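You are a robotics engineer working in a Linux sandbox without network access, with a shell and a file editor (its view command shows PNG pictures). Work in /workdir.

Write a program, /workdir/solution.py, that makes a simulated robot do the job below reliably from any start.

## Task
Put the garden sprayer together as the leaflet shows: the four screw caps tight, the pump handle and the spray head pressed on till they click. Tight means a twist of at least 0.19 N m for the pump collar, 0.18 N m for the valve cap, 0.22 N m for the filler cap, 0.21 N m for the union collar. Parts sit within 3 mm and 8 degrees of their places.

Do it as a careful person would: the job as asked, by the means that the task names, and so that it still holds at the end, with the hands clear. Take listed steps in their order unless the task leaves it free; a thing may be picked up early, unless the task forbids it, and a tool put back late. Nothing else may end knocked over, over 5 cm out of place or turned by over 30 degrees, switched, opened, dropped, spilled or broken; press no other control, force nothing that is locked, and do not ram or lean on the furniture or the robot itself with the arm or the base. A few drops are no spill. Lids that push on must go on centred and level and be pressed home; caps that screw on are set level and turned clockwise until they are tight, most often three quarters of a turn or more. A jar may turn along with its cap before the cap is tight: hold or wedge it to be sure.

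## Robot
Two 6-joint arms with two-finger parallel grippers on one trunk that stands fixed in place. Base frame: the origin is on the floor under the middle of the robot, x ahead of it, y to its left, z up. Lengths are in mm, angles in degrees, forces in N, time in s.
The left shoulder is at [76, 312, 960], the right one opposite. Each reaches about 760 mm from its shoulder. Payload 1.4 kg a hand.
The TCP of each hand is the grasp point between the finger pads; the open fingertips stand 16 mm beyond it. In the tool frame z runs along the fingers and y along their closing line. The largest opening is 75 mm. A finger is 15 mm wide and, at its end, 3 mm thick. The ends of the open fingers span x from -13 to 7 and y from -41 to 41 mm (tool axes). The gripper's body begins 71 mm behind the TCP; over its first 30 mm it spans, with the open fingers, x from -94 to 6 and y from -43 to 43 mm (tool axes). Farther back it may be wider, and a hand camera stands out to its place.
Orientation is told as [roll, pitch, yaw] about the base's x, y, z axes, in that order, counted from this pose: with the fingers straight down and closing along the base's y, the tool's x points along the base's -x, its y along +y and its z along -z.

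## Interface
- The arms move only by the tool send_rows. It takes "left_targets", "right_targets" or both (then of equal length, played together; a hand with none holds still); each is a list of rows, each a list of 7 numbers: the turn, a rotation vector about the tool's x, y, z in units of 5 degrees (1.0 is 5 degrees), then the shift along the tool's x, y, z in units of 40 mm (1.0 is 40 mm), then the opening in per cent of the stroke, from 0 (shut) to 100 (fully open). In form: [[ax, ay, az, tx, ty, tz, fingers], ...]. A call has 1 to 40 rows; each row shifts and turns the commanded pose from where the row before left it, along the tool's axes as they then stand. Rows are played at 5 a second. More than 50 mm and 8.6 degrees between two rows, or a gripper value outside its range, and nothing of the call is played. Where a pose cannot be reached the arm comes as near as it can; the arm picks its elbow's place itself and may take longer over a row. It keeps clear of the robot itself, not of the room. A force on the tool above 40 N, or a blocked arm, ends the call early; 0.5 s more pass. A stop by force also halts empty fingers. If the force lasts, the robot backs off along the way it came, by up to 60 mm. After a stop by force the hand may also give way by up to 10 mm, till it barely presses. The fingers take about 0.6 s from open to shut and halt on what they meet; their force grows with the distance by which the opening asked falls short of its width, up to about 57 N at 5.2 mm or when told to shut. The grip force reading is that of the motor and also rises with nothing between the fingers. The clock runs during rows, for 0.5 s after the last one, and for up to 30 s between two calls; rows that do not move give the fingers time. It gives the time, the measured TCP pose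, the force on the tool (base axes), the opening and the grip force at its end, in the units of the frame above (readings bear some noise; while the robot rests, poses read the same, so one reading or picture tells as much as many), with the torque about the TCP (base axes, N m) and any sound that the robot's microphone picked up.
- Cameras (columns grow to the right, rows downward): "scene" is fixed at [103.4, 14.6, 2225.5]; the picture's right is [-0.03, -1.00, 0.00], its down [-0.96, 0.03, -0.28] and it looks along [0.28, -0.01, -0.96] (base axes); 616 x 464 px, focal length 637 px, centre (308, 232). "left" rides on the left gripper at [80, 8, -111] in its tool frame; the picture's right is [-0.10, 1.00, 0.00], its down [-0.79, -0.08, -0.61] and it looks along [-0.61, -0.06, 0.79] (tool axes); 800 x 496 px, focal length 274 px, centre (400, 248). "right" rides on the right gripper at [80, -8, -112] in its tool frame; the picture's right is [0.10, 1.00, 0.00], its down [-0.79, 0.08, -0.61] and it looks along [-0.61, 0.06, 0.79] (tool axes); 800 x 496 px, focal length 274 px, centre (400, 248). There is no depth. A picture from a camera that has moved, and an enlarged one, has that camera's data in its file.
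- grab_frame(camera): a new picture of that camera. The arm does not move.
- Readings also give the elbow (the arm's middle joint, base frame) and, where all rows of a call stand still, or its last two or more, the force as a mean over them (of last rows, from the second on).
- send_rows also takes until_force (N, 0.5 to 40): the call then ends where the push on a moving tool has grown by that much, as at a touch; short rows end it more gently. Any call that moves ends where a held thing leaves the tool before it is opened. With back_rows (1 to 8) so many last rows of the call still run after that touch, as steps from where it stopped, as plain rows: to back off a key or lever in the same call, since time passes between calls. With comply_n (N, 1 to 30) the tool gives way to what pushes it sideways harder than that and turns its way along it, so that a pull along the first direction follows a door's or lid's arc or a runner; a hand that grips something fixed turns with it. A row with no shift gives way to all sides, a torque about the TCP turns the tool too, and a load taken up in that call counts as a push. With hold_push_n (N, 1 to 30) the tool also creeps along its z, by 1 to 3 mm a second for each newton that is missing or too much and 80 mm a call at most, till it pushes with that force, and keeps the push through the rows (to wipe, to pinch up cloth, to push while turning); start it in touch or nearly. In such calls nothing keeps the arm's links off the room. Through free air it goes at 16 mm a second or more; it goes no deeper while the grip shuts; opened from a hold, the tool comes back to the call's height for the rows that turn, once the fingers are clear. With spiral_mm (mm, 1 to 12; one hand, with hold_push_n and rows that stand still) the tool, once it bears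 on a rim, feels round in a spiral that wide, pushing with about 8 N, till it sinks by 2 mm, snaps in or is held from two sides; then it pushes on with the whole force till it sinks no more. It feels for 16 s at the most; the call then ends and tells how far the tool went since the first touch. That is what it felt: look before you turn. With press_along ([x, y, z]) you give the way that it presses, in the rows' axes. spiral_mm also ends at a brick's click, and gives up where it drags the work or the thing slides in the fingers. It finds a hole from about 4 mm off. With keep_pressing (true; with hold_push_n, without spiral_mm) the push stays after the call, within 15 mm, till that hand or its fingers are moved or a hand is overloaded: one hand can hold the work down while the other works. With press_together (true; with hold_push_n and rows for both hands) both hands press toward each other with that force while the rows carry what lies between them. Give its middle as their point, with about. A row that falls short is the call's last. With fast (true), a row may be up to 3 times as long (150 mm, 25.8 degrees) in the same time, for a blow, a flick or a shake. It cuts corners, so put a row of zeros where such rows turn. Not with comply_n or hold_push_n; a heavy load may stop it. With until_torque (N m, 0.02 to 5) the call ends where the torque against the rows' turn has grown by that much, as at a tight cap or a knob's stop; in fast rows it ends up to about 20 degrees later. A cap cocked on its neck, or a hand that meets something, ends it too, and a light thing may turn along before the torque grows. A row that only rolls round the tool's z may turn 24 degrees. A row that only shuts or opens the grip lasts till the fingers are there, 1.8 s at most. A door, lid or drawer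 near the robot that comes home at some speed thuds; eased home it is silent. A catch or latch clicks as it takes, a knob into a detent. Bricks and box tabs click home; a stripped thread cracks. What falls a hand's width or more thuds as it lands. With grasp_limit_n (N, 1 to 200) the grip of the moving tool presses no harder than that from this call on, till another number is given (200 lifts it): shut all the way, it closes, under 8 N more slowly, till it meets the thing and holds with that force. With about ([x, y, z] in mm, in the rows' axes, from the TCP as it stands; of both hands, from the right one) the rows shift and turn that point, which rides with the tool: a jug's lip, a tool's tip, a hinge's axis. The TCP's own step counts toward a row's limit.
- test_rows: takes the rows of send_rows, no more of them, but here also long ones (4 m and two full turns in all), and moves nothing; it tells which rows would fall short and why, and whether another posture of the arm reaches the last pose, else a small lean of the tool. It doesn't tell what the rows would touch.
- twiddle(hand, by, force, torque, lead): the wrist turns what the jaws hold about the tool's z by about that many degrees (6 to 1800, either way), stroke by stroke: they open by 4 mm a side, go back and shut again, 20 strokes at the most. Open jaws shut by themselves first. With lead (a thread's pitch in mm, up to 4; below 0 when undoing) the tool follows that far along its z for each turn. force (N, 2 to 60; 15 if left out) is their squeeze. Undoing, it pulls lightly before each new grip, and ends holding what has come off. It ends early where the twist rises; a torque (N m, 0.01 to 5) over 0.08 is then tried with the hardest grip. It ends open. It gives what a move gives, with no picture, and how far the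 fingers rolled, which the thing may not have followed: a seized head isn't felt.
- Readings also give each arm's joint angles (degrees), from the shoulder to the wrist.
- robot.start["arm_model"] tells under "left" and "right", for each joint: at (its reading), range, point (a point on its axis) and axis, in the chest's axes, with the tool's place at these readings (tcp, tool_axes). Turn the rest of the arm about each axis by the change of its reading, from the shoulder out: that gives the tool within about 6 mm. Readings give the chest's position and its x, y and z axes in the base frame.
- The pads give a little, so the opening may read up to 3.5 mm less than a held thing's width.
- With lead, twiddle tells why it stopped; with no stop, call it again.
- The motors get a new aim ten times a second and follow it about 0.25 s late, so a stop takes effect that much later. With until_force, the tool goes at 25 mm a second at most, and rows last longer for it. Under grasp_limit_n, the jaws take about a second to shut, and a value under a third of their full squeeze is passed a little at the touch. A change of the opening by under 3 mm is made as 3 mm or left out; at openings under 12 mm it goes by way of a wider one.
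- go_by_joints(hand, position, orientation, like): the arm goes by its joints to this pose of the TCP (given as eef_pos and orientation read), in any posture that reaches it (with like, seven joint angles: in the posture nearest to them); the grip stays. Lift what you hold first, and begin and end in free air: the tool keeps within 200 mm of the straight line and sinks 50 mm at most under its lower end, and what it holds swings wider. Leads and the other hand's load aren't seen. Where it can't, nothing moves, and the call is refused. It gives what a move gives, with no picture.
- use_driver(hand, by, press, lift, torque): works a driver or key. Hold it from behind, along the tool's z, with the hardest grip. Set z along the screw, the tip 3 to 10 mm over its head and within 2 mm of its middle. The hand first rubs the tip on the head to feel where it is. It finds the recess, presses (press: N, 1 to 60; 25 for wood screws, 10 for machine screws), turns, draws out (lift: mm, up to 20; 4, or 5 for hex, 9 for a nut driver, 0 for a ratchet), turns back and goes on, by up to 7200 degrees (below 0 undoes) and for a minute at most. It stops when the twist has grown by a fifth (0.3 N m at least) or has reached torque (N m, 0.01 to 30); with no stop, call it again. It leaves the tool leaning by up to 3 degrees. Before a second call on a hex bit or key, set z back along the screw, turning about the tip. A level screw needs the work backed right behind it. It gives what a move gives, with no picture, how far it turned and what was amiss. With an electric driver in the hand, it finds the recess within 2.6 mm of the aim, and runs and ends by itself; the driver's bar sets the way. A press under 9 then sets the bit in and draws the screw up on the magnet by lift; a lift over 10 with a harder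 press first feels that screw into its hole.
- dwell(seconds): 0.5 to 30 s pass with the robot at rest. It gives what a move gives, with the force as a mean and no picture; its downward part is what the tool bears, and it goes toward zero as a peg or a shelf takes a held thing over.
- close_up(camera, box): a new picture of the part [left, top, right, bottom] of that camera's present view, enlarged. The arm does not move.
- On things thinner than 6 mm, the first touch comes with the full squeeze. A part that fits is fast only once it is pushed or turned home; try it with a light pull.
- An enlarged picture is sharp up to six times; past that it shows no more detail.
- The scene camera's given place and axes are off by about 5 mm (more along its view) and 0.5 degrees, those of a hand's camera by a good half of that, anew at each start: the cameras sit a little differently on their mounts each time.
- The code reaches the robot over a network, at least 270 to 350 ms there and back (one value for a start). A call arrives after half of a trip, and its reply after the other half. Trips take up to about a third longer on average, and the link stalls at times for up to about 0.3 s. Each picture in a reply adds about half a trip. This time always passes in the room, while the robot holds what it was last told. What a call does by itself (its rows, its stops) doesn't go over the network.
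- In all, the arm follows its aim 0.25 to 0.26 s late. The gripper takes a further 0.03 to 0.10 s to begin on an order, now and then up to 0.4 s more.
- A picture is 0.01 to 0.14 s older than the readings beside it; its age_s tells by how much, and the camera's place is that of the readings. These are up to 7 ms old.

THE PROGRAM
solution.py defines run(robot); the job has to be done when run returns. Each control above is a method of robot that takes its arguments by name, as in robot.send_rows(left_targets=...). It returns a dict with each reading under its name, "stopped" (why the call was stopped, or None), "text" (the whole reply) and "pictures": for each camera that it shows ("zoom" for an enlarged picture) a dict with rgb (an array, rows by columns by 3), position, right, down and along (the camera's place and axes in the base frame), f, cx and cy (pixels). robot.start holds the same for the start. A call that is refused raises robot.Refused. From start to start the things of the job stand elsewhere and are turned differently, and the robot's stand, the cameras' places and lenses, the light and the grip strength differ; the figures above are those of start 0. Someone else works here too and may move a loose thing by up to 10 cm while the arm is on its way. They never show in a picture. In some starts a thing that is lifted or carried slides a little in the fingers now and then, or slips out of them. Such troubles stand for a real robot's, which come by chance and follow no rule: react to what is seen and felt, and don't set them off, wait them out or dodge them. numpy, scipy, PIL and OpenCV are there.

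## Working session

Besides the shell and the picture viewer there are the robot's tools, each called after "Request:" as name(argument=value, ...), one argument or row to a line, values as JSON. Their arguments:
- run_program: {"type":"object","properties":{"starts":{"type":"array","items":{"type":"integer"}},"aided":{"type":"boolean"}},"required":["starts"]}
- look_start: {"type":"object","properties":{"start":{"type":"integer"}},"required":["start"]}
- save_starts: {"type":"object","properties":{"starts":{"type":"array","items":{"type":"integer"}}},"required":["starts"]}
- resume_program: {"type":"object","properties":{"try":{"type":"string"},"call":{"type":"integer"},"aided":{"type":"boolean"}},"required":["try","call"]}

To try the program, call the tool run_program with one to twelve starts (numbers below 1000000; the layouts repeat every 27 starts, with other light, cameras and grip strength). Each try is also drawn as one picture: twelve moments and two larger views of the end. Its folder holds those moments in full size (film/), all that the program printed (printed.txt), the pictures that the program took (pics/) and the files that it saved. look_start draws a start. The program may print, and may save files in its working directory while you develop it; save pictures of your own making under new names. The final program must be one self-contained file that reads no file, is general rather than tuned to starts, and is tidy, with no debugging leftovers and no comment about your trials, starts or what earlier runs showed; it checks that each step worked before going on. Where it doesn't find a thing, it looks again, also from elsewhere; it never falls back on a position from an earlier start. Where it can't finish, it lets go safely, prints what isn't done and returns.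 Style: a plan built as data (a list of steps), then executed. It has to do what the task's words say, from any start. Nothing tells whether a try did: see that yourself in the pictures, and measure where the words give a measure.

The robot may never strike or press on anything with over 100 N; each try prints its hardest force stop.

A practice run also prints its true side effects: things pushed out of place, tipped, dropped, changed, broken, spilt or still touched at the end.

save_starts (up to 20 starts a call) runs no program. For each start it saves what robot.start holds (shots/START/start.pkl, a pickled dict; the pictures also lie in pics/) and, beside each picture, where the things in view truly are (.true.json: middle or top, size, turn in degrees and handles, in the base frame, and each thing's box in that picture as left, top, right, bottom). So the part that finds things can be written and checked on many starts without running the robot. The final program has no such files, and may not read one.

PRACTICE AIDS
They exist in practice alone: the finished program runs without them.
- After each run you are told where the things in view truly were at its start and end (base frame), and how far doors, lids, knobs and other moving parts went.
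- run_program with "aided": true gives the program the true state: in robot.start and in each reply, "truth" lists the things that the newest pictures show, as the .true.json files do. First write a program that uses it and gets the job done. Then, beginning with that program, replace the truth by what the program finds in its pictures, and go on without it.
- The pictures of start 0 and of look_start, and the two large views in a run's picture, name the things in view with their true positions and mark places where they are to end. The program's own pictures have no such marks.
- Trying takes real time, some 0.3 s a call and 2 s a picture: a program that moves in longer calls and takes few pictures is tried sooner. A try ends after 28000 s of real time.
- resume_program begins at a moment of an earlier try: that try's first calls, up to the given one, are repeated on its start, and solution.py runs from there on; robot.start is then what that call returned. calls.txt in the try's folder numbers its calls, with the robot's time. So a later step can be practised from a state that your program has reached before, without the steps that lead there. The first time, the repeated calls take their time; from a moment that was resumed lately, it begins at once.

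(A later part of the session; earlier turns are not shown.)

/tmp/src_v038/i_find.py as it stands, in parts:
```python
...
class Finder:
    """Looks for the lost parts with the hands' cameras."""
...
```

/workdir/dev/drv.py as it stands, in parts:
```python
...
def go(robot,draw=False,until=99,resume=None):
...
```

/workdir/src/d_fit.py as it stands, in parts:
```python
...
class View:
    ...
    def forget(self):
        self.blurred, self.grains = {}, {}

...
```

```bash
cd /workdir; cat src/f_shapes.py
```

```text
from e_calib import *

# --------------------------------------------------------------------------------------
# The bench, in its own frame
# --------------------------------------------------------------------------------------

TABLE, BOARD, TANK_TOP = 750.0, 762.0, 837.7
BOARD_X, BOARD_Y = (-214.6, 300.0), (-319.7, 319.7)
NECKS = {"pump": (0.0, 0.0), "valve": (42.0, 76.0), "filler": (-30.0, 76.0), "union": (0.0, -76.0)}
STANDS = {"rod": (60.0, 195.0, BOARD), "barrel": (60.0, 265.0, BOARD), "dip tube": (60.0, -190.0, BOARD)}


def block(xs, ys, zs, rounding=0.0):
    return Hull(box(xs, ys, zs, rounding))


def post(x, y, radius, low, high):
    return Lathe([(0, low), (radius, low), (radius, high), (0, high)], pose([x, y, 0]))


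def bored_block(xs, ys, top, holes):
    """A block on the board that stands for one with holes, given as (x, y, radius)."""
    rims = [[(x + r * np.cos(a), y + r * np.sin(a), top) for a in (turn, turn + np.pi / 8)]
            for x, y, r in holes for turn in np.arange(16) * np.pi / 8]
    return [block(xs, ys, (BOARD, top)), Lines(rims, UP, CREASE)]


def neck(name, radius, top, inside):
    outline = [(inside[-1][0], 832), (radius, 832), (radius, top - 1.2), (radius - 1.2, top)]
    return Lathe(outline + [(r, top - depth) for r, depth in inside], pose([*NECKS[name], 0]))


def make_bench():
    lean = np.radians(30.0)
    sheet = pose([104.5, -0.25, 766.1], np.column_stack(
        [[0, -1, 0], [np.sin(lean), 0, np.cos(lean)], [-np.cos(lean), 0, np.sin(lean)]]))
    rows = (8.7, 95.6, 183.4, 270.5)
    frames = ([[(u, rows[0], 0), (u, rows[3], 0)] for u in (-201, -101, 201)]
              + [[(u, rows[1], 0), (u, rows[3], 0)] for u in (0, 101)]
              + [[(50.5, rows[0], 0), (50.5, rows[1], 0)]]
              + [[(-201, v, 0), (201, v, 0)] for v in rows])
    prop = [(x, y, z) for y in (-205, 205) for x, z in ((112, BOARD), (330, BOARD), (256, 1022))]
    return [
        Thing("tank", [block((-70, 70), (-105, 105), (BOARD, TANK_TOP), 9.0)]),
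        Thing("necks", [neck("pump", 23.3, 855, [(21, 0), (21, 3), (16.85, 3)]),
                        neck("valve", 11.5, 855, [(9.2, 0), (8.1, 1.1)]),
                        neck("filler", 17.5, 853, [(15, 0), (13.8, 1.2)]),
                        neck("union", 11.5, 855, [(7.05, 0), (5.55, 1.5)])]),
        Thing("leaflet", [block((-210.1, 210.1), (1.6, 301.6), (-0.5, 0)), Lines(frames, UP, PRINTED)], sheet),
        Thing("stands", bored_block((32.2, 87.8), (171, 292.7), 779.9, [(60, 195, 13.3), (60, 265, 17)])
              + [block((42.4, 77.6), (-266.8, -173.6), (BOARD, 771.5)),
                 block((47.4, 72.6), (-202.6, -177.6), (771.5, 796))]),
        Thing("cleats", [block((side * 71, side * 84.8), (-69.7, 69.7), (BOARD, 785.6)) for side in (1, -1)]
              + [block((-39.8, 39.8), (side * 106, side * 120), (BOARD, 785.6)) for side in (1, -1)]),
        Thing("pegs", [block((-165, -135), (93, 123), (BOARD, 772)),
                       post(-149.6, 58.5, 3, BOARD, 773), post(-47, -205, 3, BOARD, 773)], crisp=False),
        Thing("board", [block(BOARD_X, BOARD_Y, (TABLE, BOARD))]),
        Thing("table", [block((-400, 500), (-900, 900), (600, TABLE))], crisp=False),
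        Thing("prop", [Hull(prop)], crisp=False),
    ]


def make_surroundings(bench):
    """Room to keep out of: the robot's stand, and what lies on the tables beside the board."""
    return Thing("surroundings", [block((-400 - bench[0], 170 - bench[0]), (-900, 900), (0, 905)),
                                  block((-400, 500), (500, 900), (TABLE, 830)),
                                  block((-400, 500), (-900, -500), (TABLE, 800)),
                                  block((0, 500), (-900, -520), (TABLE, 1080))], crisp=False)


# --------------------------------------------------------------------------------------
# The sprayer's parts. Each has its origin at its foot and its z up, as it is when fitted.
# --------------------------------------------------------------------------------------


def cap_outline(radius, height, inner, hole, chamfer=1.2):
    return [(inner, 0), (radius, 0), (radius, height - chamfer), (radius - chamfer, height),
            (hole, height), (hole, height - 4), (inner, height - 4)]


OUTLINES = {
    "sieve": [(0, 0), (11.1, 0), (13.1, 2), (13.1, 34.3), (17.1, 34.3), (17.1, 43), (10.2, 43), (10.2, 4), (0, 4)],
    "seal": [(16.9, 0), (20.3, 0), (20.3, 12), (16.9, 12)],
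    "pin": [(0, 0), (7.5, 0), (7.5, 6), (3, 6), (3, 47.1), (2.1, 48), (0, 48)],
    "dip tube": [(0, 0), (4, 0), (5, 1), (5, 86.2), (11, 86.2), (11, 99), (7.6, 99), (6.4, 97.8), (6.4, 88), (0, 88)],
    "spring": [(4.3, 0), (6.2, 0), (6.2, 19.7), (4.3, 19.7)],
    "barrel": [(0, 0), (14, 0), (16.2, 2.2), (16.2, 84.2), (22.9, 84.2), (22.9, 92.8), (14.4, 92.8), (13, 91.4),
               (13, 5), (0, 5)],
    "riser": [(0, 0), (5, 0), (6, 1), (6, 10.2), (10.6, 10.2), (10.6, 13.2), (9.8, 14), (5.5, 14), (5.5, 61),
              (4.3, 62.2), (0, 62.2)],
    "rod": [(0, 0), (11.3, 0), (12.4, 1.1), (12.4, 10), (4.9, 10), (4.9, 139), (3.9, 140), (0, 140)],
    "bush": [(5.4, 0), (12.45, 0), (12.45, 8.3), (18.9, 8.3), (18.9, 17), (5.4, 17)],
    "filler cap": cap_outline(21.95, 24.1, 18.2, 0, 1.4),
    "valve cap": cap_outline(15.9, 26.1, 12.2, 3.5, 1.0),
    "union collar": cap_outline(16.45, 32.4, 12.2, 6.2, 1.0),
    "pump collar": cap_outline(28.85, 43, 24.2, 7.4),
    "handle": [(0, 18), (5.2, 18), (5.2, 1.5), (6.7, 0), (11.95, 0), (11.95, 16.8), (19.6, 16.8), (21.95, 19.1),
               (21.95, 26.1), (17.95, 30.1), (0, 30.1)],
    "head": [(0, 20), (5.8, 20), (5.8, 1.5), (7.3, 0), (13, 0), (13, 39), (10, 42.1), (0, 42.1)],
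}
NOZZLE = [(0, 8), (6.05, 8), (6.05, 50.2), (7.9, 50.2), (7.9, 61.1), (5, 64.1), (0, 64.1)]
NOZZLE_PLACE = axis_pose([0, 0, 29.1], [1, 0, 0])


COLOURS = {"sieve": "blue", "seal": "black", "pin": "red", "dip tube": "white", "spring": "steel",
           "barrel": "white", "riser": "brass", "rod": "grey", "bush": "yellow", "filler cap": "black",
           "valve cap": "red", "union collar": "green", "pump collar": "green", "handle": "black",
           "head": "orange"}


def resting_turns(points, symmetric):
    """The turns with which a body of such points lies still on a level top."""
    count = 181 if symmetric else 3000
    polar = np.linspace(0, np.pi, count) if symmetric else np.arccos(np.linspace(1, -1, count))
    bearing = np.arange(count) * (0 if symmetric else 2.39996)
    downs = np.column_stack([np.sin(polar) * np.cos(bearing), np.sin(polar) * np.sin(bearing), -np.cos(polar)])
    heights = ((points - points.mean(0)) @ downs.T).max(0)
    lowest = [down for down, height in zip(downs, heights) if height <= heights[downs @ down > 0.99].min()]
    if all(abs(down[2]) > 0.2 for down in lowest):
        lowest.append(np.array([1.0, 0, 0]))
    return [axis_pose([0, 0, 0], -down)[:3, :3].T for down in lowest]


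def spread_out(points, count):
    """Some of the points, far from each other."""
    chosen, far = [], np.full(len(points), np.inf)
    for _ in range(count):
        chosen.append(points[np.argmax(far)])
        far = np.minimum(far, np.linalg.norm(points - chosen[-1], axis=1))
    return np.array(chosen)


class Part(Thing):
    """A part of the sprayer. Its state is "lost", "loose", "held" or "fitted"."""

    def __init__(self, name):
        solids = [Lathe(OUTLINES[name])]
        self.round = name != "head"
        super().__init__(name, solids if self.round else solids + [Lathe(NOZZLE, NOZZLE_PLACE)])
        self.state, self.home, self.clear_height = "lost", None, None
        self.placed = self.known = self.trusted = self.amiss = self.threaded = self.clicked = self.fast = False
        self.reversible, self.soft = name in ("seal", "spring"), name == "seal"
        self.pale = COLOURS[name] == "white"
        self.height, self.radius = solids[0].high, solids[0].radius
        self.skin = np.concatenate([solid.surface(4.0) for solid in self.solids])
        self.middle = (self.skin.min(0) + self.skin.max(0)) / 2
        self.size = np.linalg.norm(self.skin - self.middle, axis=1).max()
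        self.rests, self.outposts = resting_turns(self.skin, self.round), spread_out(self.skin, 48)

    def lose(self):
        self.state, self.known = "lost", False

    def near_home(self):
        return np.linalg.norm((self.pose - self.home)[:2, 3]) < 25

    def laid(self, turn, spot):
        """The pose with this turn in which it lies on a level top, with its middle over a spot."""
        place = pose(spot - turn @ self.middle, turn)
        return shifted(place, UP * (spot[2] - apply(place, self.skin)[:, 2].min()))

    def reversed(self, place):
        """The pose in which it lies end for end."""
        return place @ pose(UP * self.height, np.diag([1.0, -1, -1]))

    def play(self):
        """The ways in which it may sit off its place when it is fitted."""
        return twists(self.pose[:3, 3], [0.6, 0.6, 0.3], [0.6, 0.6, 0])

    @property
    def crispness(self):
        """The share of its outline that a picture of it bears out at the least."""
        return 0.35 if self.name == "spring" else 0.42 if self.soft and self.state == "held" else 0.52

    @property
    def centre(self):
        return apply(self.pose, self.middle)

    @property
    def axis(self):
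        return self.pose[:3, 2]


# --------------------------------------------------------------------------------------
# The hand, in the tool's frame
# --------------------------------------------------------------------------------------

STROKE = 75.0


def finger_section(z):
    """The back and front x of a finger at a height, and its inner and outer y from the pad."""
    back = np.interp(-z, [-16, -13, 20, 38, 50, 66], [-6, -7, -40, -62, -88, -96])
    return back, 8.0, max(0.0, -z / 25), np.interp(-z, [-16, 15, 56], [2.8, 6.5, 24.5])


def finger_balls():
    balls = []
    for z in (14.6, 11, 7, 2, -4, -11, -19, -28, -39, -52):
        back, front, inner, outer = finger_section(z)
        radius = (outer - inner) / 2
        count = 2 + int((front - back - 2 * radius) / max(4.5, 1.5 * radius))
        balls += [(x, inner + radius, z, radius) for x in np.linspace(back + radius, front - radius, count)]
    balls += [(7, finger_section(z)[3] - 2, z, 2.5) for z in range(-28, -68, -6)]
    return np.array(balls + [(x, 14, -65, 11) for x in (-86, -65, -44, -23, -2)])


FINGER_BALLS = finger_balls()
PALM_BALLS = np.array([(x, y, -79, 14) for x in np.linspace(-84, -4, 5) for y in np.linspace(-31, 31, 4)]
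                      + [(3, y, z, 6) for y in (-38, 38) for z in (-74, -85)]
                      + [(-44, 0, z, 32) for z in (-108, -135, -162, -188)] + [(-84, 0, -100, 22)]
                      + [(x, 0, -124, 12) for x in (0, 20, 40, 60)] + [(85, 0, -122, 25)], float)


def hand_balls(opening):
    """Balls (x, y, z, radius) that fill the hand."""
    finger = FINGER_BALLS + [0, opening / 2, 0, 0]
    return np.vstack([finger, finger * [1, -1, 1, 1], PALM_BALLS])


def hand_solids(opening):
    def piece(side, heights):
        return Hull([(x, side * (opening / 2 + y), z) for z in heights
                     for x in finger_section(z)[:2] for y in finger_section(z)[2:]])
    return ([piece(side, heights) for side in (1, -1) for heights in ((13.5, -15), (-15, -38), (-38, -56, -72))]
            + [block((-96, 9), (-44, 44), (-90, -65)), post(-44, 0, 31, -200, -88), block((0, 100), (-18, 18), (-140, -116))])


def finger_outline(opening):
    """The fingers' edges that the hand's own camera sees against the background."""
    lines = [[(7.7, 2.15, 9.8), (8.4, 5.97, -14.2)], [(8.5, 9.23, -23.2), (9.7, 20.73, -53.2)],
             [(6.7, 0.2, 12.8), (6.7, 2.0, 12.8)]]
    if opening > 50:
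        lines.append([(-8.3, -0.33, 9.8), (-45.3, 2.49, -26.2)])
    lines = np.array(lines) + [0, opening / 2, 0]
    return Thing("fingers", [Lines(np.vstack([lines, lines * [1, -1, 1]]), [1, 0, 0], OUTLINE)])
```

```bash
cd /workdir; cat dev/lg.sh; dev/lg.sh 049_start214 'STEP.*seal' 170 'orient|approach|travel' | head -90
```

```text
#!/bin/bash
# lg.sh RUN [from-pattern] [width] [exclude]
f=$(ls -d /workdir/runs/$1*/log.txt | head -1)
grep -v "travel.*\(None\|False\)$\|calibrate\|fingers (\|approach\|orient\|gripped${4:+\\|$4}" $f | sed -E 's/([0-9]\.[0-9]{2})[0-9]+/\1/g; s/^\[ *[0-9]+ +[0-9]+ (c[0-9]+)\]/\1/; s/ +/ /g; s/\[ /[/g' | awk '/ pic [0-9]+ *$/{p=$3;next}{print $0 (p?" #" p:"");p=""}' | sed -n "/${2:-.}/,\$p" | cut -c1-${3:-160}
c136 STEP 1 fit the seal
c136 TROUBLE fit the seal : the seal can't be grasped
c138 STEP 1 fit the seal #45
c140 inspect seal [0. 0. 864.]
c146 finding seal [2.21 -0.78 845.9 ] 8.14 [1.16 0.26 0.31 41.91] True #47
c146 STEP 2 fit the pin
c146 pin left (1.0, 3, 60, 36.0, 8, 19.0) 0.58 28 [-9.57 40.18 102.71 -22.3 -16.32 9.76]
c150 look pin (0.98, 86) [0.77 -2.17 -0.79] 0.12 nudge (3.07, 0.17) #49
c153 look pin (0.93, 110) [-0.3 0.35 1.87] 0.15 nudge (3.93, 0.22) #50
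c154 at grasp [-1.07 -0.28 -0.89 -0.08 0.19 -0.03]
c162 sight (0.88, 116) None off [-0.91 1.69 866.23] guide None lean [-0.58 -0.64] F [-0.7 0.5 1.2] hand [32.52 -0.34 24.32] #53
c167 sight (0.86, 122) None off [-0.62 -0.01 858.38] guide None lean [0.27 0.07] F [-0.2 0.2 0.2] hand [32.62 -0.38 24.12] #54
c170 sight (0.91, 82) None off [-0.21 -0.25 848.61] guide None lean [0.15 0.28] F [0.1 0.3 1. ] hand [32.76 -0.31 23.87] #55
c171 sink 842.7 [0.44 -0.42 0.91] [-0.3 -0.3 1.9]
c175 measure pin (0.93, 98) [0.18 -0.26 839.74] 0.23 -170.23 #56
c175 STEP 3 fit the dip tube
c175 dip tube right (1.0, 11, 42, 99.0, 8, 9.5) 0.51 60 [-3.13 36.92 75.05 24.6 1.92 1.68]
c179 look dip tube (0.85, 81) [0.54 0.29 0.33] 0.38 nudge (1.23, 0.30) #58
c182 look dip tube (0.91, 84) [1.06 0.35 -0.4 ] 0.25 nudge (2.33, 0.29) #59
c183 at grasp [0.21 -0.96 -1.09 -0.14 0.28 -0.19]
c191 sight (0.86, 216) None off [-0.93 2.23 868.67] guide None lean [-1.17 0.67] F [-1.4 0.1 -0.3] hand [64.97 1.99 80.1 ] #62
c194 sight (0.89, 216) None off [0.32 -0.26 858.8 ] guide None lean [-0.01 0.36] F [0.2 -0.2 1.4] hand [64.96 1.93 79.96] #63
c197 sight (0.90, 206) None off [0.23 -0.14 850.05] guide None lean [-0.01 0.31] F [0.1 -0.8 2.6] hand [65.01 1.9 80.02] #64
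c198 sink 844.05 [-0.4 -0.28 1. ] [-0.2 -0.3 1.5]
c199 sink 835.65 [-0.22 -0.29 1. ] [-0.2 0.2 1. ]
c200 sink 823.89 [0.37 -0.2 0.26] [-0.3 0.1 1.3]
c201 sink 807.43 [-0.23 -0.34 1.21] [-0.6 -0.2 1.6]
c202 sink 784.38 [0.52 -0.23 0.75] [-0.5 -0.2 1.4]
c203 sink 769.0 [0.39 -0.27 1.11] [-0.6 -0.1 1. ]
c207 measure dip tube (0.95, 130) [0.57 -0.49 769.28] 0.19 9.9 #65
c207 STEP 4 fit the spring
c207 spring right (1.0, 6.2, 50, 19.7, 8, 9.0) 0.51 28 [45.42 24.13 128.9 -25.18 -0.52 4.06]
c211 look spring (0.70, 109) [0.53 0.06 1.39] 0.69 nudge (1.54, 0.52) #67
c214 look spring (0.61, 112) [0.94 -1.17 -1.08] 0.18 nudge (4.02, 0.67) #68
c214 at grasp [0.24 -0.87 -0.96 0.09 0.07 -0.3 ]
c222 sight (0.82, 63) (0.88, 92) off [0.9 1.92 903.99] guide [-0.09 -0.46] lean [2.84 -4.31] F [-4. 0.6 -0.5] hand [13.64 0.24 21.08] #71
c225 sight (0.65, 73) (0.94, 84) off [-0.8 -1.01 889.43] guide [0.01 -0.67] lean [0.84 -1.39] F [-0.5 0.3 1.2] hand [15.65 0.29 20.34] #72
c228 sight (0.75, 58) (0.90, 98) off [0.44 -0.24 892.58] guide [0.26 -0.59] lean [0.35 -1.17] F [-0.4 -0.1 1.9] hand [14.56 0.27 20.32] #73
c231 sight (0.71, 70) None off [-0.77 -2.77 881.67] guide None lean [0.58 -0.69] F [0.4 0.5 1.3] hand [15.11 0.54 19.08] #74
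c232 sink 875.67 [-0.39 -1.96 -1.3 ] [-0.7 0.4 1.5]
c234 sink 867.27 [-1.4 -1.93 -1.4 ] [0.2 0.9 -0.3]
c235 sink 856.7 [-1.17 -0.52 0.02] [-0.7 -0.4 1.6]
c239 measure spring (0.63, 61) [0.5 0.29 845.97] 2.69 88.49 #75
c239 STEP 5 fit the barrel
c239 barrel left (1.0, 22.9, 70, 90.8, 8, 9.0) 0.6 28 [-11.01 52.01 72.37 -14. -15.22 6.3 ]
c243 look barrel (0.97, 115) [-0.09 -0.52 -0.28] 0.34 nudge (0.89, 0.31) #77
c245 look barrel (0.95, 124) [-0.16 0.04 0.15] 0.11 nudge (0.98, 0.18) #78
c246 at grasp [0.11 -0.43 0.84 0.03 -0.09 -0.18]
c254 sight (0.92, 240) (0.22, 63) off [-2.81 1.33 872.98] guide [1.69 0.56] lean [-0.77 -0.22] F [-2.5 1.5 0.1] hand [85.92 0.28 38.86] #81
c254 TROUBLE fit the barrel : the seal isn't in its place
c264 STEP 1 fit the seal #85
c265 inspect seal [0. 0. 864.]
c271 sweep [-39. -33. 837.2] 1.07 #87
c274 sweep [78. 36. 785.] 0.62 #88
c277 sweep [81. -63. 785.] 0.29 #89
c280 sweep [-27. 75. 837.2] 0.18 #90
c283 finding barrel [-154.32 195.26 809.72] 0.21 [15.85 0.44 0.68 0. ] False #91
c283 finding seal [96.61 61.8 774.16] 75.63 [10.5 0.03 0.83 91.1 ] False
c283 inspect seal [-41.47 -120.84 772.61]
c289 finding barrel [-154.32 195.26 809.72] 0.21 [15.85 0.44 0.68 0. ] False #93
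c289 finding seal [0.5 0.07 849.12] 9.02 [0.7 0.15 0.19 77.52] False
c289 inspect seal [1.82 1.06 847.81]
c295 finding barrel [-154.32 195.26 809.72] 0.21 [15.85 0.44 0.68 0. ] False #95
c295 finding seal [-1.33 -1.4 846.52] 5.16 [7.06 0.04 0.5 82.92] True
c295 inspect seal [94.79 52.1 772.61]
c301 finding seal [93.58 44.25 780.1 ] 111.3 [16.29 0.07 0.72 92.52] True #97
c301 finding barrel [-154.32 195.26 809.72] 0.21 [15.85 0.44 0.68 0. ] False
c301 finding barrel [-154.32 195.26 809.72] 0.21 [15.85 0.44 0.68 0. ] False
c301 TROUBLE fit the seal : the seal can't be grasped
c303 STEP 1 fit the seal #99
c305 inspect seal [93. 45. 772.61]
c311 finding seal [92.62 47.37 783.6 ] 69.94 [1.96 0.1 0.25 78.28] True #101
c311 sweep [54. 138. 762.] 0.62
c314 sweep [0. 36. 837.2] 0.51 #102
c317 sweep [84. -48. 785.] 0.29 #103
c320 sweep [87. 42. 762.] 0.16 #104
c323 finding seal [-142.62 70.69 767.98] 0.74 [20.58 0.3 0.9 67.99] False #105
c323 finding barrel [58.69 265.34 807.85] 5.34 [-0. -0.34 0.02 0. ] False
c323 finding barrel [58.69 265.34 807.85] 5.34 [-0. -0.34 0.02 0. ] False
c323 seal right (1.0, 20.3, 42, 15.5, 8, 5.5) 0.76 28 [26.62 28.54 110.2 7.48 29.1 -35.63]
c327 look seal (0.88, 125) [-0.23 -0.82 0.18] 0.86 nudge (1.58, 0.70) #107
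c329 look seal (0.93, 123) [-0.24 0.09 -0.02] 0.4 nudge (1.33, 0.65) #108
c329 at grasp [-0.16 0.9 -0.37 0.42 -0.12 -0.45]
c332 squashed 18.7
c333 squashed 19.1
c340 sight (0.68, 223) None off [-2.79 0.12 866.06] guide None lean [-2.08 -1.87] F [-3.8 -1.5 1.1] hand [13.3 0.21 19.39] #111
c344 sight (0.59, 225) None off [-0.89 -0.55 857.86] guide None lean [-0.2 -0.6] F [-0.9 -0.3 2.4] hand [13.32 0.2 19.36] #112
c348 sight (0.57, 225) None off [-1.22 -0.62 857.39] guide None lean [-0.07 -0.75] F [-0.9 -0.3 2.4] hand [13.35 0.21 19.24] #115
c352 sight (0.58, 223) None off [-1.36 -0.52 856.96] guide None lean [-0.1 -0.71] F [-0.9 -0.3 2.4] hand [13.31 0.25 19.33] #118
c354 TROUBLE fit the seal : the seal isn't seen in the hand #120
```

```bash
cd /workdir; dev/lg.sh 049_start214 '.' 150 'orient|approach|travel|sight|sink|look' | grep -n -i "seal\|sweep" | head -20; echo ...; dev/lg.sh 049_start214 'c354 TROUBLE' 170 'orient|approach' | head -75; grep -i seal runs/049_start214/*.txt | grep -v log.txt | head -5 | cut -c1-200; ls runs/049_start214
```

```text
8:c20 sweep [-243. 18. 750.] 1.16
9:c23 sweep [-243. 330. 750.] 1.15 #7
10:c26 sweep [27. -348. 750.] 0.68 #8
11:c29 sweep [90. 33. 762.] 0.52 #9
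12:c32 sweep [-216. -357. 750.] 0.46 #10
13:c35 sweep [36. 375. 750.] 0.44 #11
14:c38 sweep [90. -66. 762.] 0.39 #12
15:c41 sweep [-243. 183. 750.] 0.32 #13
16:c44 sweep [132. -213. 762.] 0.24 #14
17:c47 sweep [84. 78. 762.] 0.20 #15
30:c50 finding seal [-224.76 -65.87 770.99] 71.61 [11.42 0.09 0.84 0. ] False
35:c50 finding seal [-224.76 -65.87 770.99] 71.61 [11.42 0.09 0.84 0. ] False
37:c50 inspect seal [-226.7 -72.99 760.61]
38:c57 finding seal [-226.61 -92.42 775.08] 108.12 [-8.83 -0.28 0.53 64.79] True #18
47:c81 inspect seal [-0.1 0.75 847.81]
48:c87 finding seal [3.73 -2.59 840.96] 177.84 [1.12 0.2 0.37 0. ] True #28
49:c87 inspect seal [-11.14 -125.49 772.61]
50:c93 finding seal [-40.71 -119.73 776.87] 123.41 [-3.78 -0.2 0.75 33.87] True #30
51:c93 sweep [90. 12. 762.] 0.29
52:c96 sweep [99. 231. 762.] 0.16 #31
...
c354 TROUBLE fit the seal : the seal isn't seen in the hand #120
c364 STEP 1 fit the seal #124
c365 inspect seal [-150. -180. 772.61]
c371 finding seal [-154.54 -179.31 767.87] 0.79 [25.93 0.3 0.82 28.73] True #126
c371 seal right (1.0, 20.3, 35, 15.5, 8, 5.0) 0.51 28 [-2.43 13.77 132.89 -3.79 -0.1 3.2 ]
c374 look seal (0.96, 118) [-1.54 -0.04 0.5 ] 0.25 nudge (0.92, 0.24) #128
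c376 look seal (0.76, 172) [0.9 -0.41 -0.21] 0.3 nudge (2.04, 0.39) #129
c377 at grasp [-0.83 -0.27 -0.15 -0.07 0.06 -0.03]
c385 sight (0.79, 250) None off [-1.06 -1.89 869.66] guide None lean [0.02 -0.9 ] F [-3.7 -0.8 0.4] hand [8.84 0.28 20.75] #132
c389 sight (0.68, 250) None off [-0.95 -0.13 857.25] guide None lean [0.54 -0.05] F [-0.1 -0.4 1.4] hand [8.95 0.34 20.47] #133
c393 sight (0.71, 244) None off [0.09 0.8 857.75] guide None lean [-0.04 0.19] F [-0.2 1.1 1.2] hand [8.96 0.34 20.57] #134
c396 sight (0.58, 182) None off [-0.56 0.4 852.27] guide None lean [0.18 -0.07] F [-1.2 -0.1 5.8] hand [9.26 0.31 20.22] #135
c397 sink 851.7 [-0.38 0.51 0.79] [-0.8 -0.3 4.7]
c401 measure seal (0.89, 192) [-0.49 0.41 852.03] 0.63 -20.71 #136
c401 STEP 5 fit the barrel
c403 inspect barrel [-156. 195. 777.]
c409 finding barrel [-155.01 195.56 809.68] 0.22 [49.13 0.47 0.69 40.94] True #138
c409 barrel right (1.0, 22.9, 35, 90.8, 8, 9.0) 0.57 28 [49.21 29.95 84.88 28.29 -5.73 11.7 ]
c413 look barrel (0.92, 158) [0.61 -0.97 0.68] 0.19 nudge (2.98, 0.69) #140
c415 look barrel (0.91, 164) [-0.29 -0.04 -0.18] 0.21 nudge (3.03, 0.79) #141
c417 at grasp [-0.44 0.87 -0.07 -0. 0.17 0.05]
c425 sight (0.90, 290) (0.70, 86) off [-2.91 -2.57 875.48] guide [-0.52 0.29] lean [0.87 -0.13] F [0.1 -0.1 0.7] hand [53.68 -0.41 81.36] #144
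c431 sight (0.89, 294) (0.71, 83) off [-0.25 -0.64 867.33] guide [-0.63 0.41] lean [0.28 0.17] F [1.9 0.5 1.3] hand [53.71 -0.46 81.33] #145
c437 sight (0.87, 295) (0.70, 82) off [-1.64 0.72 865.61] guide [-0.56 0.35] lean [0.05 -0.17] F [2.9 0.8 1.7] hand [53.75 -0.49 81.31] #146
c443 sight (0.86, 311) (0.77, 74) off [-2.45 0.85 864.95] guide [-0.56 0.33] lean [0.01 -0.2 ] F [2.8 0.8 0. ] hand [53.74 -0.49 81.28] #147
c447 sight (0.87, 297) (0.67, 82) off [-0.91 0.19 866.75] guide [-0.56 0.34] lean [-0.25 -0.08] F [2.7 0.6 0.6] hand [53.75 -0.46 81.3 ] #148
c450 sight (0.88, 274) None off [-0.72 0.43 856.33] guide None lean [-0.19 0.12] F [1.4 0.5 0.4] hand [53.77 -0.53 81.24] #149
c453 sight (0.87, 269) None off [0.21 -0.31 846.31] guide None lean [-0. 0.18] F [-0.1 -0.5 1.4] hand [53.78 -0.51 81.26] #150
c454 sink 840.31 [-0.08 -0.42 -1.3 ] [0.2 -0.6 1.3]
c455 sink 831.91 [0.28 -0.33 -1.1 ] [0.6 0.5 0.9]
c456 sink 820.15 [0.93 -0.1 -1.37] [0. 0.4 1.3]
c457 sink 803.68 [0.58 -0.21 -0.71] [0. 0.6 1.6]
c458 sink 780.0 [-0.71 0.74 -0.02] [-0.9 0.3 4.4]
c462 measure barrel (0.92, 226) [-0.12 -0.13 780.47] 0.46 119.72 #151
c462 STEP 6 fit the riser
c462 riser right (1.0, 5.5, 28, 37.0, 8, 30.5) 0.53 28 [13.85 2.7 134.05 13.21 0.13 4.1 ]
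c466 look riser (0.91, 116) [1.29 0.29 -0.14] 0.13 nudge (1.61, 0.25) #153
c469 look riser (0.90, 121) [-0.45 -0.4 0.29] 0.16 nudge (1.49, 0.30) #154
c469 at grasp [-0.18 1.3 0.19 0.07 -0.16 0.24]
c477 sight (0.88, 114) (0.88, 81) off [0.24 0.86 882.04] guide [0.47 0.13] lean [0.11 0.17] F [-3.8 -1.4 -1.2] hand [16.62 0.19 39.91] #157
c483 sight (0.89, 121) (0.89, 79) off [0.34 0.26 871.55] guide [0.46 0.13] lean [-0.05 0.3 ] F [-0.6 -0.7 0.7] hand [16.65 0.14 39.84] #158
c486 sight (0.88, 125) None off [0.64 1.25 864.51] guide None lean [0.1 0.32] F [-0.7 0.5 1.8] hand [16.57 0.09 39.83] #159
c487 sink 858.1 [0.09 0.75 0.71] [-0.5 0.4 1.3]
c491 measure riser (0.96, 160) [0.72 0.55 858.52] 0.03 90.25 #160
c491 STEP 7 fit the rod
c491 rod left (1.0, 4.9, 70, 128.0, 8, 18.0) 0.51 45 [-23.89 37.88 89.44 -17.61 2.87 -0.74]
c495 look rod (0.98, 58) [-0.38 -0.84 0.09] 0.13 nudge (0.49, 0.13) #162
c497 look rod (0.98, 76) [0.18 -0.28 0.43] 0.11 nudge (0.39, 0.11) #163
c499 at grasp [0.85 -0.34 0.85 -0.03 -0.22 0.05]
c507 sight (0.91, 150) (0.93, 43) off [-3.76 2.62 882.66] guide [-0.6 -0.27] lean [-0.65 -0.37] F [-0.5 -0.5 1.3] hand [120.87 -0.61 50.15] #166
c513 sight (0.91, 155) (0.93, 43) off [-2.3 -1.34 877.28] guide [-0.53 -0.3 ] lean [0.05 -0.14] F [-0.1 -0.5 0.4] hand [121.19 -0.69 50.04] #167
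c518 sight (0.91, 154) (0.86, 44) off [-0.64 0.35 876.39] guide [-0.46 -0.19] lean [-0.05 0.07] F [-0.6 0.6 0.6] hand [121.68 -0.57 50.04] #168
c521 sight (0.89, 154) None off [-0.81 -0.33 866.13] guide None lean [-0.09 0.06] F [-0.7 2. 0.4] hand [122.7 -0.69 49.68] #169
c522 sink 860.13 [-0.09 -0.72 0.21] [-0.3 0.1 1.4]
c523 sink 851.73 [0.09 -0.29 0.61] [-0.7 -0.3 1.4]
c524 sink 839.97 [0.49 -0.34 0.38] [-0.2 -0.1 1.7]
c525 sink 823.5 [0.13 0.05 -0.3 ] [0.1 0.2 0.4]
c526 sink 800.45 [-0.42 0.64 0.69] [-0.1 0.1 0.6]
c527 sink 784.0 [-0.11 0.44 1.09] [0. -0.4 0.7]
c531 measure rod (0.93, 128) [-0.05 -0.6 784.45] 0.22 -20.51 #170
c531 STEP 8 fit the bush
c531 bush right (1.0, 18.9, 50, 20.5, 8, 5.5) 0.77 28 [41.48 55.32 66.34 7.19 -12.48 14.26]
c535 look bush (0.78, 165) [0.28 -0.64 0.39] 0.24 nudge (2.91, 0.53) #172
c537 look bush (0.93, 140) [-0.26 0.22 -0.26] 0.06 nudge (2.24, 0.59) #173
c537 at grasp [0.23 -0.64 0.93 0.17 0.02 0.02]
c545 sight (0.77, 158) (0.99, 102) off [-3.19 -0.83 932.84] guide [0.41 0.16] lean [0.99 -1.66] F [3.4 2.2 0.9] hand [20.77 0.32 20.88] #176
c551 sight (0.75, 166) (0.95, 100) off [1. 0.78 927.08] guide [0.51 0.15] lean [-0.37 0.35] F [-0.1 -0.4 2.2] hand [20.71 0.34 21.04] #177
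c554 sight (0.73, 171) None off [0.56 -0.54 920.47] guide None lean [0.04 0.4 ] F [-0.2 0. 0.8] hand [20.69 0.33 21.25] #178
c560 sight (0.87, 139) None off [0.06 0.51 867.26] guide None lean [-1.84 0.11] F [-0.4 -1. 1.3] hand [21.47 0.62 21.16] #179
c561 TEXT stopped in row 2 (right hand): the held thing left the tool; the commanded pose is now the measured one
c562 TROUBLE fit the bush : the bush has slipped out of the fingers
c564 STEP 8 fit the bush #181
c566 TROUBLE fit the bush : the right arm has no free way
c568 STEP 8 fit the bush #183
c568 TROUBLE fit the bush : the right arm has no free way
runs/049_start214/printed.txt:fit the seal: the seal can't be grasped
runs/049_start214/printed.txt:fit the barrel: the seal isn't in its place
runs/049_start214/printed.txt:fit the seal: the seal can't be grasped
runs/049_start214/printed.txt:fit the seal: the seal isn't seen in the hand
calls.txt
dbg
film
film.png
log.txt
pics
printed.txt
solution.py
state_c105.pkl
state_c136.pkl
state_c138.pkl
state_c146.pkl
state_c175.pkl
state_c207.pkl
state_c239.pkl
state_c264.pkl
state_c303.pkl
state_c364.pkl
state_c401.pkl
state_c462.pkl
state_c491.pkl
state_c531.pkl
state_c564.pkl
state_c568.pkl
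state_c570.pkl
```

```bash
cd /workdir; dev/lg.sh 049_start214 '.' 150 'orient|approach|travel|sight|sink|look' | sed -n '17,70p'; dev/lg.sh 049_start214 'c568 TROUBLE' 170 'orient|approach' | head -20; cat dev/pic.py
```

```text
c47 sweep [84. 78. 762.] 0.20 #15
c50 finding sieve [-91.38 -141.74 784.19] 0.14 [89.11 0.4 0.86 74.07] False #16
c50 finding union collar [-109.06 -275.8 778.05] 1.4 [72.06 0.28 0.83 0. ] False
c50 finding valve cap [-95.45 255.29 774.89] 1.07 [66.13 0.46 0.85 30.3 ] False
c50 finding pump collar [-178.43 291.41 783.9 ] 0.39 [65.29 0.29 0.84 71.76] False
c50 finding bush [-7.29 216.31 770.66] 0.65 [50.95 0.46 0.84 53. ] False
c50 finding handle [-32.9 302.27 777.07] 0.78 [46.33 0.31 0.69 38.37] False
c50 finding head [-15.76 -288.95 772.12] 90.42 [36.13 0.23 0.72 62.73] False
c50 finding barrel [135.7 266.17 808.86] 0.08 [30.63 0.45 0.58 24.79] False
c50 finding rod [60.23 195.28 831.6 ] 0.03 [25.72 0.32 0.54 70.2 ] True
c50 finding pin [22.65 304.29 784.33] 0.32 [22.13 0.36 0.69 32.03] False
c50 finding spring [-195.99 120.92 772.22] 1.54 [17.93 0.51 0.61 0. ] False
c50 finding filler cap [-181.12 -33.84 773.76] 1.44 [15.06 0.44 0.51 43.39] False
c50 finding seal [-224.76 -65.87 770.99] 71.61 [11.42 0.09 0.84 0. ] False
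c50 finding riser [-208.21 -99.62 792.03] 0.55 [9.61 0.26 0.54 26.06] False
c50 finding union collar [-109.06 -275.8 778.05] 1.4 [72.06 0.28 0.83 0. ] False
c50 finding head [-15.76 -288.95 772.12] 90.42 [36.13 0.23 0.72 62.73] False
c50 finding spring [-195.99 120.92 772.22] 1.54 [17.93 0.51 0.61 0. ] False
c50 finding seal [-224.76 -65.87 770.99] 71.61 [11.42 0.09 0.84 0. ] False
c50 finding riser [-208.21 -99.62 792.03] 0.55 [9.61 0.26 0.54 26.06] False
c50 inspect seal [-226.7 -72.99 760.61]
c57 finding seal [-226.61 -92.42 775.08] 108.12 [-8.83 -0.28 0.53 64.79] True #18
c57 inspect spring [-195.28 119.68 767.87]
c63 finding spring [-196.67 121.64 772.34] 1.16 [22. 0.51 0.57 40.42] True #20
c63 inspect riser [-205.45 -104.28 777. ]
c69 finding riser [-208.28 -98.24 793.19] 0.23 [51.81 0.34 0.69 64.81] True #22
c69 inspect union collar [-106.8 -277.56 773.57]
c75 finding union collar [-108.69 -275.8 777.99] 1.3 [67.16 0.3 0.82 42.74] True #24
c75 inspect head [-17.99 -279.35 777. ]
c81 finding head [-15.32 -288.85 772.14] 90.19 [71.18 0.38 0.76 43.01] True #26
c81 inspect seal [-0.1 0.75 847.81]
c87 finding seal [3.73 -2.59 840.96] 177.84 [1.12 0.2 0.37 0. ] True #28
c87 inspect seal [-11.14 -125.49 772.61]
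c93 finding seal [-40.71 -119.73 776.87] 123.41 [-3.78 -0.2 0.75 33.87] True #30
c93 sweep [90. 12. 762.] 0.29
c96 sweep [99. 231. 762.] 0.16 #31
c99 sweep [90. -66. 762.] 0.15 #32
c102 sweep [90. 69. 762.] 0.12 #33
c105 finding seal [4.97 -2.74 843.82] 170.01 [1.56 0.22 0.35 68.72] True #34
c105 STEP 0 fit the sieve
c105 sieve right (1.0, 17.1, 42, 46.5, 8, 6.0) 0.51 28 [2.64 16.01 123.03 -3.17 2.24 0.66]
c109 look sieve (0.97, 165) [0.06 -0.57 0.36] 0.36 nudge (0.85, 0.07) #36
c111 look sieve (0.89, 180) [-0.3 0.24 -0.02] 0.24 nudge (1.00, 0.19) #37
c111 at grasp [0.22 0.08 0.96 -0.35 -0.23 0.09]
c119 sight (0.91, 293) None off [1.41 2.25 865.15] guide None lean [0.07 0.17] F [-1.1 -0.3 0.6] hand [32.18 0.66 43.38] #40
c125 sight (0.92, 281) None off [0.12 -0.39 856.54] guide None lean [0.1 -0.14] F [0.6 0.4 1.9] hand [32.21 0.62 43.32] #41
c128 sight (0.86, 229) None off [-0.45 -0.56 847.08] guide None lean [-0.05 -0.27] F [-0.4 -0.3 0.4] hand [32.31 0.65 43.21] #42
c129 sink 841.08 [0.64 0.29 0.28] [-0.4 -0.3 0.7]
c130 sink 832.68 [0.37 0.23 0.06] [-1. 0. 1.7]
c131 sink 820.92 [-0.16 0.51 0.71] [-1.1 -0.8 1.5]
c132 sink 818.5 [-0.99 -0.05 0.05] [-1.9 -0.8 -0.2]
c136 measure sieve (0.95, 186) [-0.6 -0.17 818.81] 0.32 179.65 #43
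c136 STEP 1 fit the seal
c136 TROUBLE fit the seal : the seal can't be grasped
c568 TROUBLE fit the bush : the right arm has no free way
c570 STEP 8 fit the bush #185
c571 inspect bush [0. 0. 882.1]
c576 TEXT heard: thud #186
c578 finding bush [-2.77 0.66 870.14] 7.4 [-0. -0.19 0.01 56.19] True #187
c578 sweep [-99. 3. 762.] 0.75
c581 sweep [87. -18. 762.] 0.53 #188
c584 sweep [75. 78. 762.] 0.22 #189
c587 sweep [90. -30. 762.] 0.13 #190
c590 finding bush [-2.48 0.5 869.74] 6.84 [-0.01 -0.2 0.02 95.09] True #191
c590 inspect bush [-168.3 -66.76 772.39]
c596 finding bush [-2.48 0.5 869.74] 6.84 [-0.01 -0.2 0.02 95.09] True #193
c596 inspect bush [-139.23 -104.99 772.39]
c602 finding bush [-2.48 0.5 869.74] 6.84 [-0.01 -0.2 0.02 95.09] True #195
c602 inspect bush [-143.73 -137.56 772.39]
c608 finding bush [-2.48 0.5 869.74] 6.84 [-0.01 -0.2 0.02 95.09] True #197
c608 sweep [-135. 243. 762.] 1.28
c611 sweep [-138. -315. 762.] 1.24 #198
c614 sweep [-243. 366. 750.] 0.96 #199
c617 sweep [-30. -291. 762.] 0.48 #200
import sys,cv2,glob,numpy as np
d=glob.glob('/workdir/runs/%s*/dbg'%sys.argv[1])[0];ims=[cv2.imread('%s/%03d.jpg'%(d,int(n))) for n in sys.argv[2:]]
ims=[cv2.resize(i,None,fx=.7,fy=.7,interpolation=cv2.INTER_AREA) for i in ims];tiles=[]
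for i in ims: tiles+=[i[:,k:k+560] for k in range(0,i.shape[1],560)]
tiles+=[0*tiles[0]]*(len(tiles)%2)
cv2.imwrite('/tmp/a.jpg',np.vstack([np.hstack(tiles[i:i+2]) for i in range(0,len(tiles),2)]),[1,88])
```

```bash
cd /workdir; cat dev/f1.py; cat dev/drv.py; cat src/hooks.py; ls runs/049_start214/pics | head -5; ls runs/049_start214/pics | wc -l; ls dev
```

```text
from sv import *
import time,os
def tp(D,n):
    t=D['truth'][NAME.get(n,n)];return np.array(t['centre'])-D['tank'],t['tilt']
def go(s):
    D=data(s);c=D['f'].cell;c.parts={n:Part(n) for n in OUTLINES};c.bench=make_bench();[setattr(p,'home',pose([0,0,850.])) for p in c.parts.values()];F=Finder(c);sv=Survey(F.ground,c.things());t0=time.time()
    for v in D['views']: v.forget();v.heed=1.0;sv.add(v)
    last={part:[pose(STANDS[name]) for name in STANDS if name==part.name] for part in F.lost()}
    F.accept(sv,last,0,[]);F.accept(sv,last,3,[]);row=[]
    for n,p in c.parts.items():
        ce,tilt=tp(D,n)
        if p.state=='lost': row.append(n+':LOST')
        else:
            d=np.linalg.norm(p.centre-ce);a=angle_between(p.axis,UP);da=min(abs(a-tilt),abs(180-a-tilt) if p.reversible else 999)
            if d>2 or da>3: row.append('%s:d%.1f t%.0f/%.0f'%(n,d,a,tilt))
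    print(s,'%.0fs'%(time.time()-t0),' | '.join(row),flush=True)
if __name__=='__main__':
    os.chdir('/tmp')
    for s in sys.argv[1].split(','): go(int(s))
import sys,pickle; sys.path.insert(0,'/workdir/src')
from m_plan import *
import m_plan,hooks
NAME={'sieve':'filler sieve','seal':'neck seal','pin':'valve pin','spring':'valve spring','barrel':'pump barrel','riser':'brass riser','rod':'piston rod','bush':'guide bush','handle':'pump handle','head':'spray head'}
def hook(h,step):
    k=PLAN.index(step);log('STEP',k,step)
    if hooks.S.get('save'): pickle.dump(h,open(f'state_c{hooks.S["calls"]}.pkl','wb'))
    if k>hooks.S.get('until',99): raise SystemExit
hooks.S['hook']=hook
def load(robot,run,calls):
    import glob
    h=pickle.load(open(glob.glob(f'/workdir/runs/{run}*/state_c{calls}.pkl')[0],'rb'));hooks.S['calls']=calls
    for a in h.cell.arms: a.robot=robot
    h.cell.knocks=0
    return h
def go(robot,draw=False,until=99,resume=None):
    robot=hooks.Counted(robot);hooks.S.update(draw=draw,save=True,until=until)
    try:
        if resume:
            h=load(robot,*resume);carry_out(h);[h.cell.park(a) for a in h.cell.arms];print([str(s) for s in left_to_do(h)])
        else: m_plan.run(robot)
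    except SystemExit: pass
    import resource;log('END',resource.getrusage(0).ru_maxrss//1024,'MB')
"""Development only: logging and overlays."""
import time, numpy as np, cv2, os
np.set_printoptions(precision=2, suppress=True, linewidth=220, legacy='1.25')
S=dict(t0=time.time(),n=0,calls=0,f=None,draw=True,data=[],hook=lambda *a:None)
def log(*a):
    if S['f'] is None: S['f']=open('log.txt','a')
    print('[%4.0f %3.0f c%d]'%(time.time()-S['t0'],time.process_time(),S['calls']),*[round(x,2) if isinstance(x,float) else x for x in a],file=S['f'],flush=True)
def draw(fit,tag=''):
    if not S['draw']: return
    ims=[]
    for v in fit.views:
        im=(255*(v.rgb/255.)**.75).astype('u1')
        for g in fit.groups:
            if g.view is v:
                for p,k,t in zip(g.pixels.astype(int),g.hits,g.telling): im[max(p[1]-1,0):p[1]+1,max(p[0]-1,0):p[0]+1]=(0,255,0) if k else (255,0,255) if t else (0,128,255)
        ims.append(cv2.resize(im,(800,496)))
    ims+=[0*ims[0]]*(len(ims)%2 if len(ims)>1 else 0)
    im=ims[0] if len(ims)==1 else np.vstack([np.hstack(ims[i:i+2]) for i in range(0,len(ims),2)])
    os.makedirs('dbg',exist_ok=True);S['n']+=1
    cv2.imwrite('dbg/%03d.jpg'%S['n'],im[...,::-1],[cv2.IMWRITE_JPEG_QUALITY,88]);log('  pic',S['n'],tag)
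class Counted:
    def __init__(s,r): s.r=r;s.start=r.start;s.Refused=r.Refused
    def __getattr__(s,n):
        f=getattr(s.r,n)
        def g(**k):
            S['calls']+=1;r=f(**k);S['last']=r
            odd=[l for l in r.get('text','').split('\n') if l and not l.startswith(('left_','right_','time_s','chest','left joints allow','stops so far','right joints allow'))]
            if odd and n not in('close_up','grab_frame'): log('  TEXT',' | '.join(odd)[:400])
            return r
        return g
    def __getstate__(s): return {}
    def __setstate__(s,d): pass
000_left.json
000_left.png
000_right.json
000_right.png
000_scene.json
920
L6.pkl
P13.pkl
P15.pkl
P9.pkl
__pycache__
build.py
col.py
drv.py
ed.py
exp1.py
f1.py
f2.py
f3.py
f4.py
fake.py
flex.py
fr1.py
fr2.py
fr3.py
fr4.py
fr5.py
fr6.py
fr7.py
lg.sh
mkspring.py
mon.sh
mos.py
p1.py
p2.py
pfit.py
pic.py
pl.py
rb.py
ref.png
sfm.py
showspring.py
solution_built1.py
solution_drv.py
sv.py
t1.py
t10.py
t11.py
t12.py
t13.py
t14.py
t15.py
t16.py
t17.py
t18.py
t2.py
t20.py
t3.py
t4.py
t5.py
t6.py
t7.py
t8.py
t9.py
tspring.py
viz.py
```

```bash
cd /workdir; python dev/pic.py 049_start214 16 17
```

```text
(no output)
```

```bash
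cd /workdir; for d in runs/04[89]_* runs/038_*; do echo -n "$(basename $d) "; awk '/STEP/{exit} /inspect/{for(i=1;i<=NF;i++) if($i=="inspect") printf "%s ", $(i+1)}' $d/log.txt; echo; done; cat dev/sv.py | head -30
```

```text
048_start190 seal pin spring barrel riser bush pump seal pin spring riser seal 
048_start192 sieve seal pin spring barrel seal pin spring barrel barrel 
048_start193 seal spring riser filler head 
048_start194 spring barrel bush handle 
048_start195 pin spring 
048_start197 spring riser filler valve riser 
048_start198 seal spring barrel valve seal spring barrel seal barrel 
048_start199 spring riser bush union head riser head head 
048_start200 seal spring barrel riser handle seal 
048_start206 seal spring seal seal 
049_start191 seal pin spring riser bush union head seal riser seal seal seal 
049_start196 spring valve 
049_start202 seal spring valve 
049_start207 seal spring valve seal seal 
049_start208 spring bush handle 
049_start210 spring valve 
049_start212 pin spring barrel riser handle barrel barrel 
049_start213 spring union 
049_start214 seal spring riser union head seal seal 
049_start215 spring filler valve filler 
038_start164 seal spring barrel riser union head seal riser seal 
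038_start169 spring valve head 
038_start174 spring filler filler 
038_start176 spring riser riser riser 
038_start177 sieve seal dip spring union seal 
038_start178 seal spring riser filler seal seal 
038_start182 seal spring valve 
038_start184 seal spring riser seal seal seal seal 
038_start187 spring bush filler union 
038_start188 spring valve 
import sys,pickle; sys.path.insert(0,'/workdir/dev')
from drv import *
import k_skill; k_skill.Fitter=k_skill.Hands
def data(s):
    import glob
    D=pickle.load(open(glob.glob('/workdir/runs/02[3-5]_start%d/data.pkl'%s)[0],'rb'))
    t=D['truth'];D['tank']=(np.array(t['piston rod']['centre'])-[60,195,0])*[1,1,0];return D
if __name__=='__main__':
    D=data(int(sys.argv[1]));ims=[cv2.resize(v.rgb,(600,372),interpolation=cv2.INTER_AREA) for v in D['views']];ims+=[0*ims[0]]*(-len(ims)%3)
    cv2.imwrite('/tmp/a.jpg',np.vstack([np.hstack(ims[i:i+3]) for i in range(0,len(ims),3)])[...,::-1],[1,90])
```

View /tmp/a.jpg

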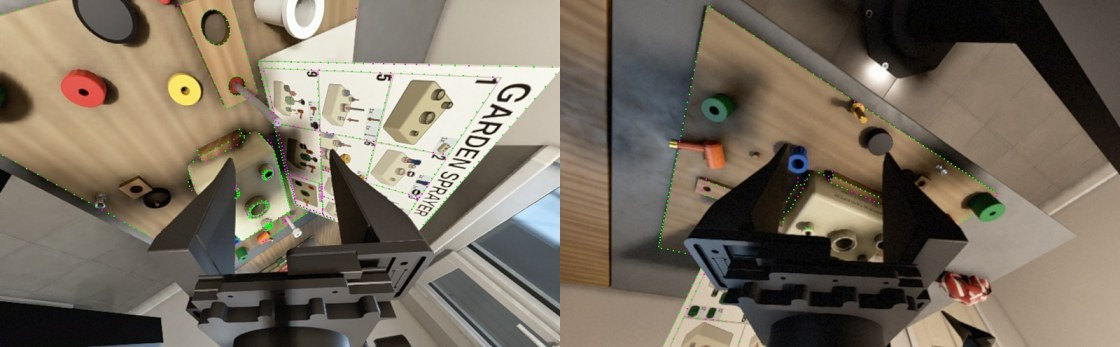

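```bash
cd /workdir; rm -rf runs/049_*/pics runs/048_*/pics; cp -r src /tmp/src_v049; cat > solution.py <<'E'
import sys; sys.path.insert(0,'/workdir/dev')
from drv import *
import i_find
def run(robot):
    truth=robot.start.get('truth')
    orig=i_find.Finder.accept
    def accept(self,survey,last,count,inspected):
        if count==3:
            for v in survey.views: v.forget()
            pickle.dump(dict(truth=truth,finder=self,survey=survey,last=last),open('survey.pkl','wb'))
            raise SystemExit
        return orig(self,survey,last,count,inspected)
    i_find.Finder.accept=accept
    go(robot,draw=False)
E
```

```text
(no output)
```

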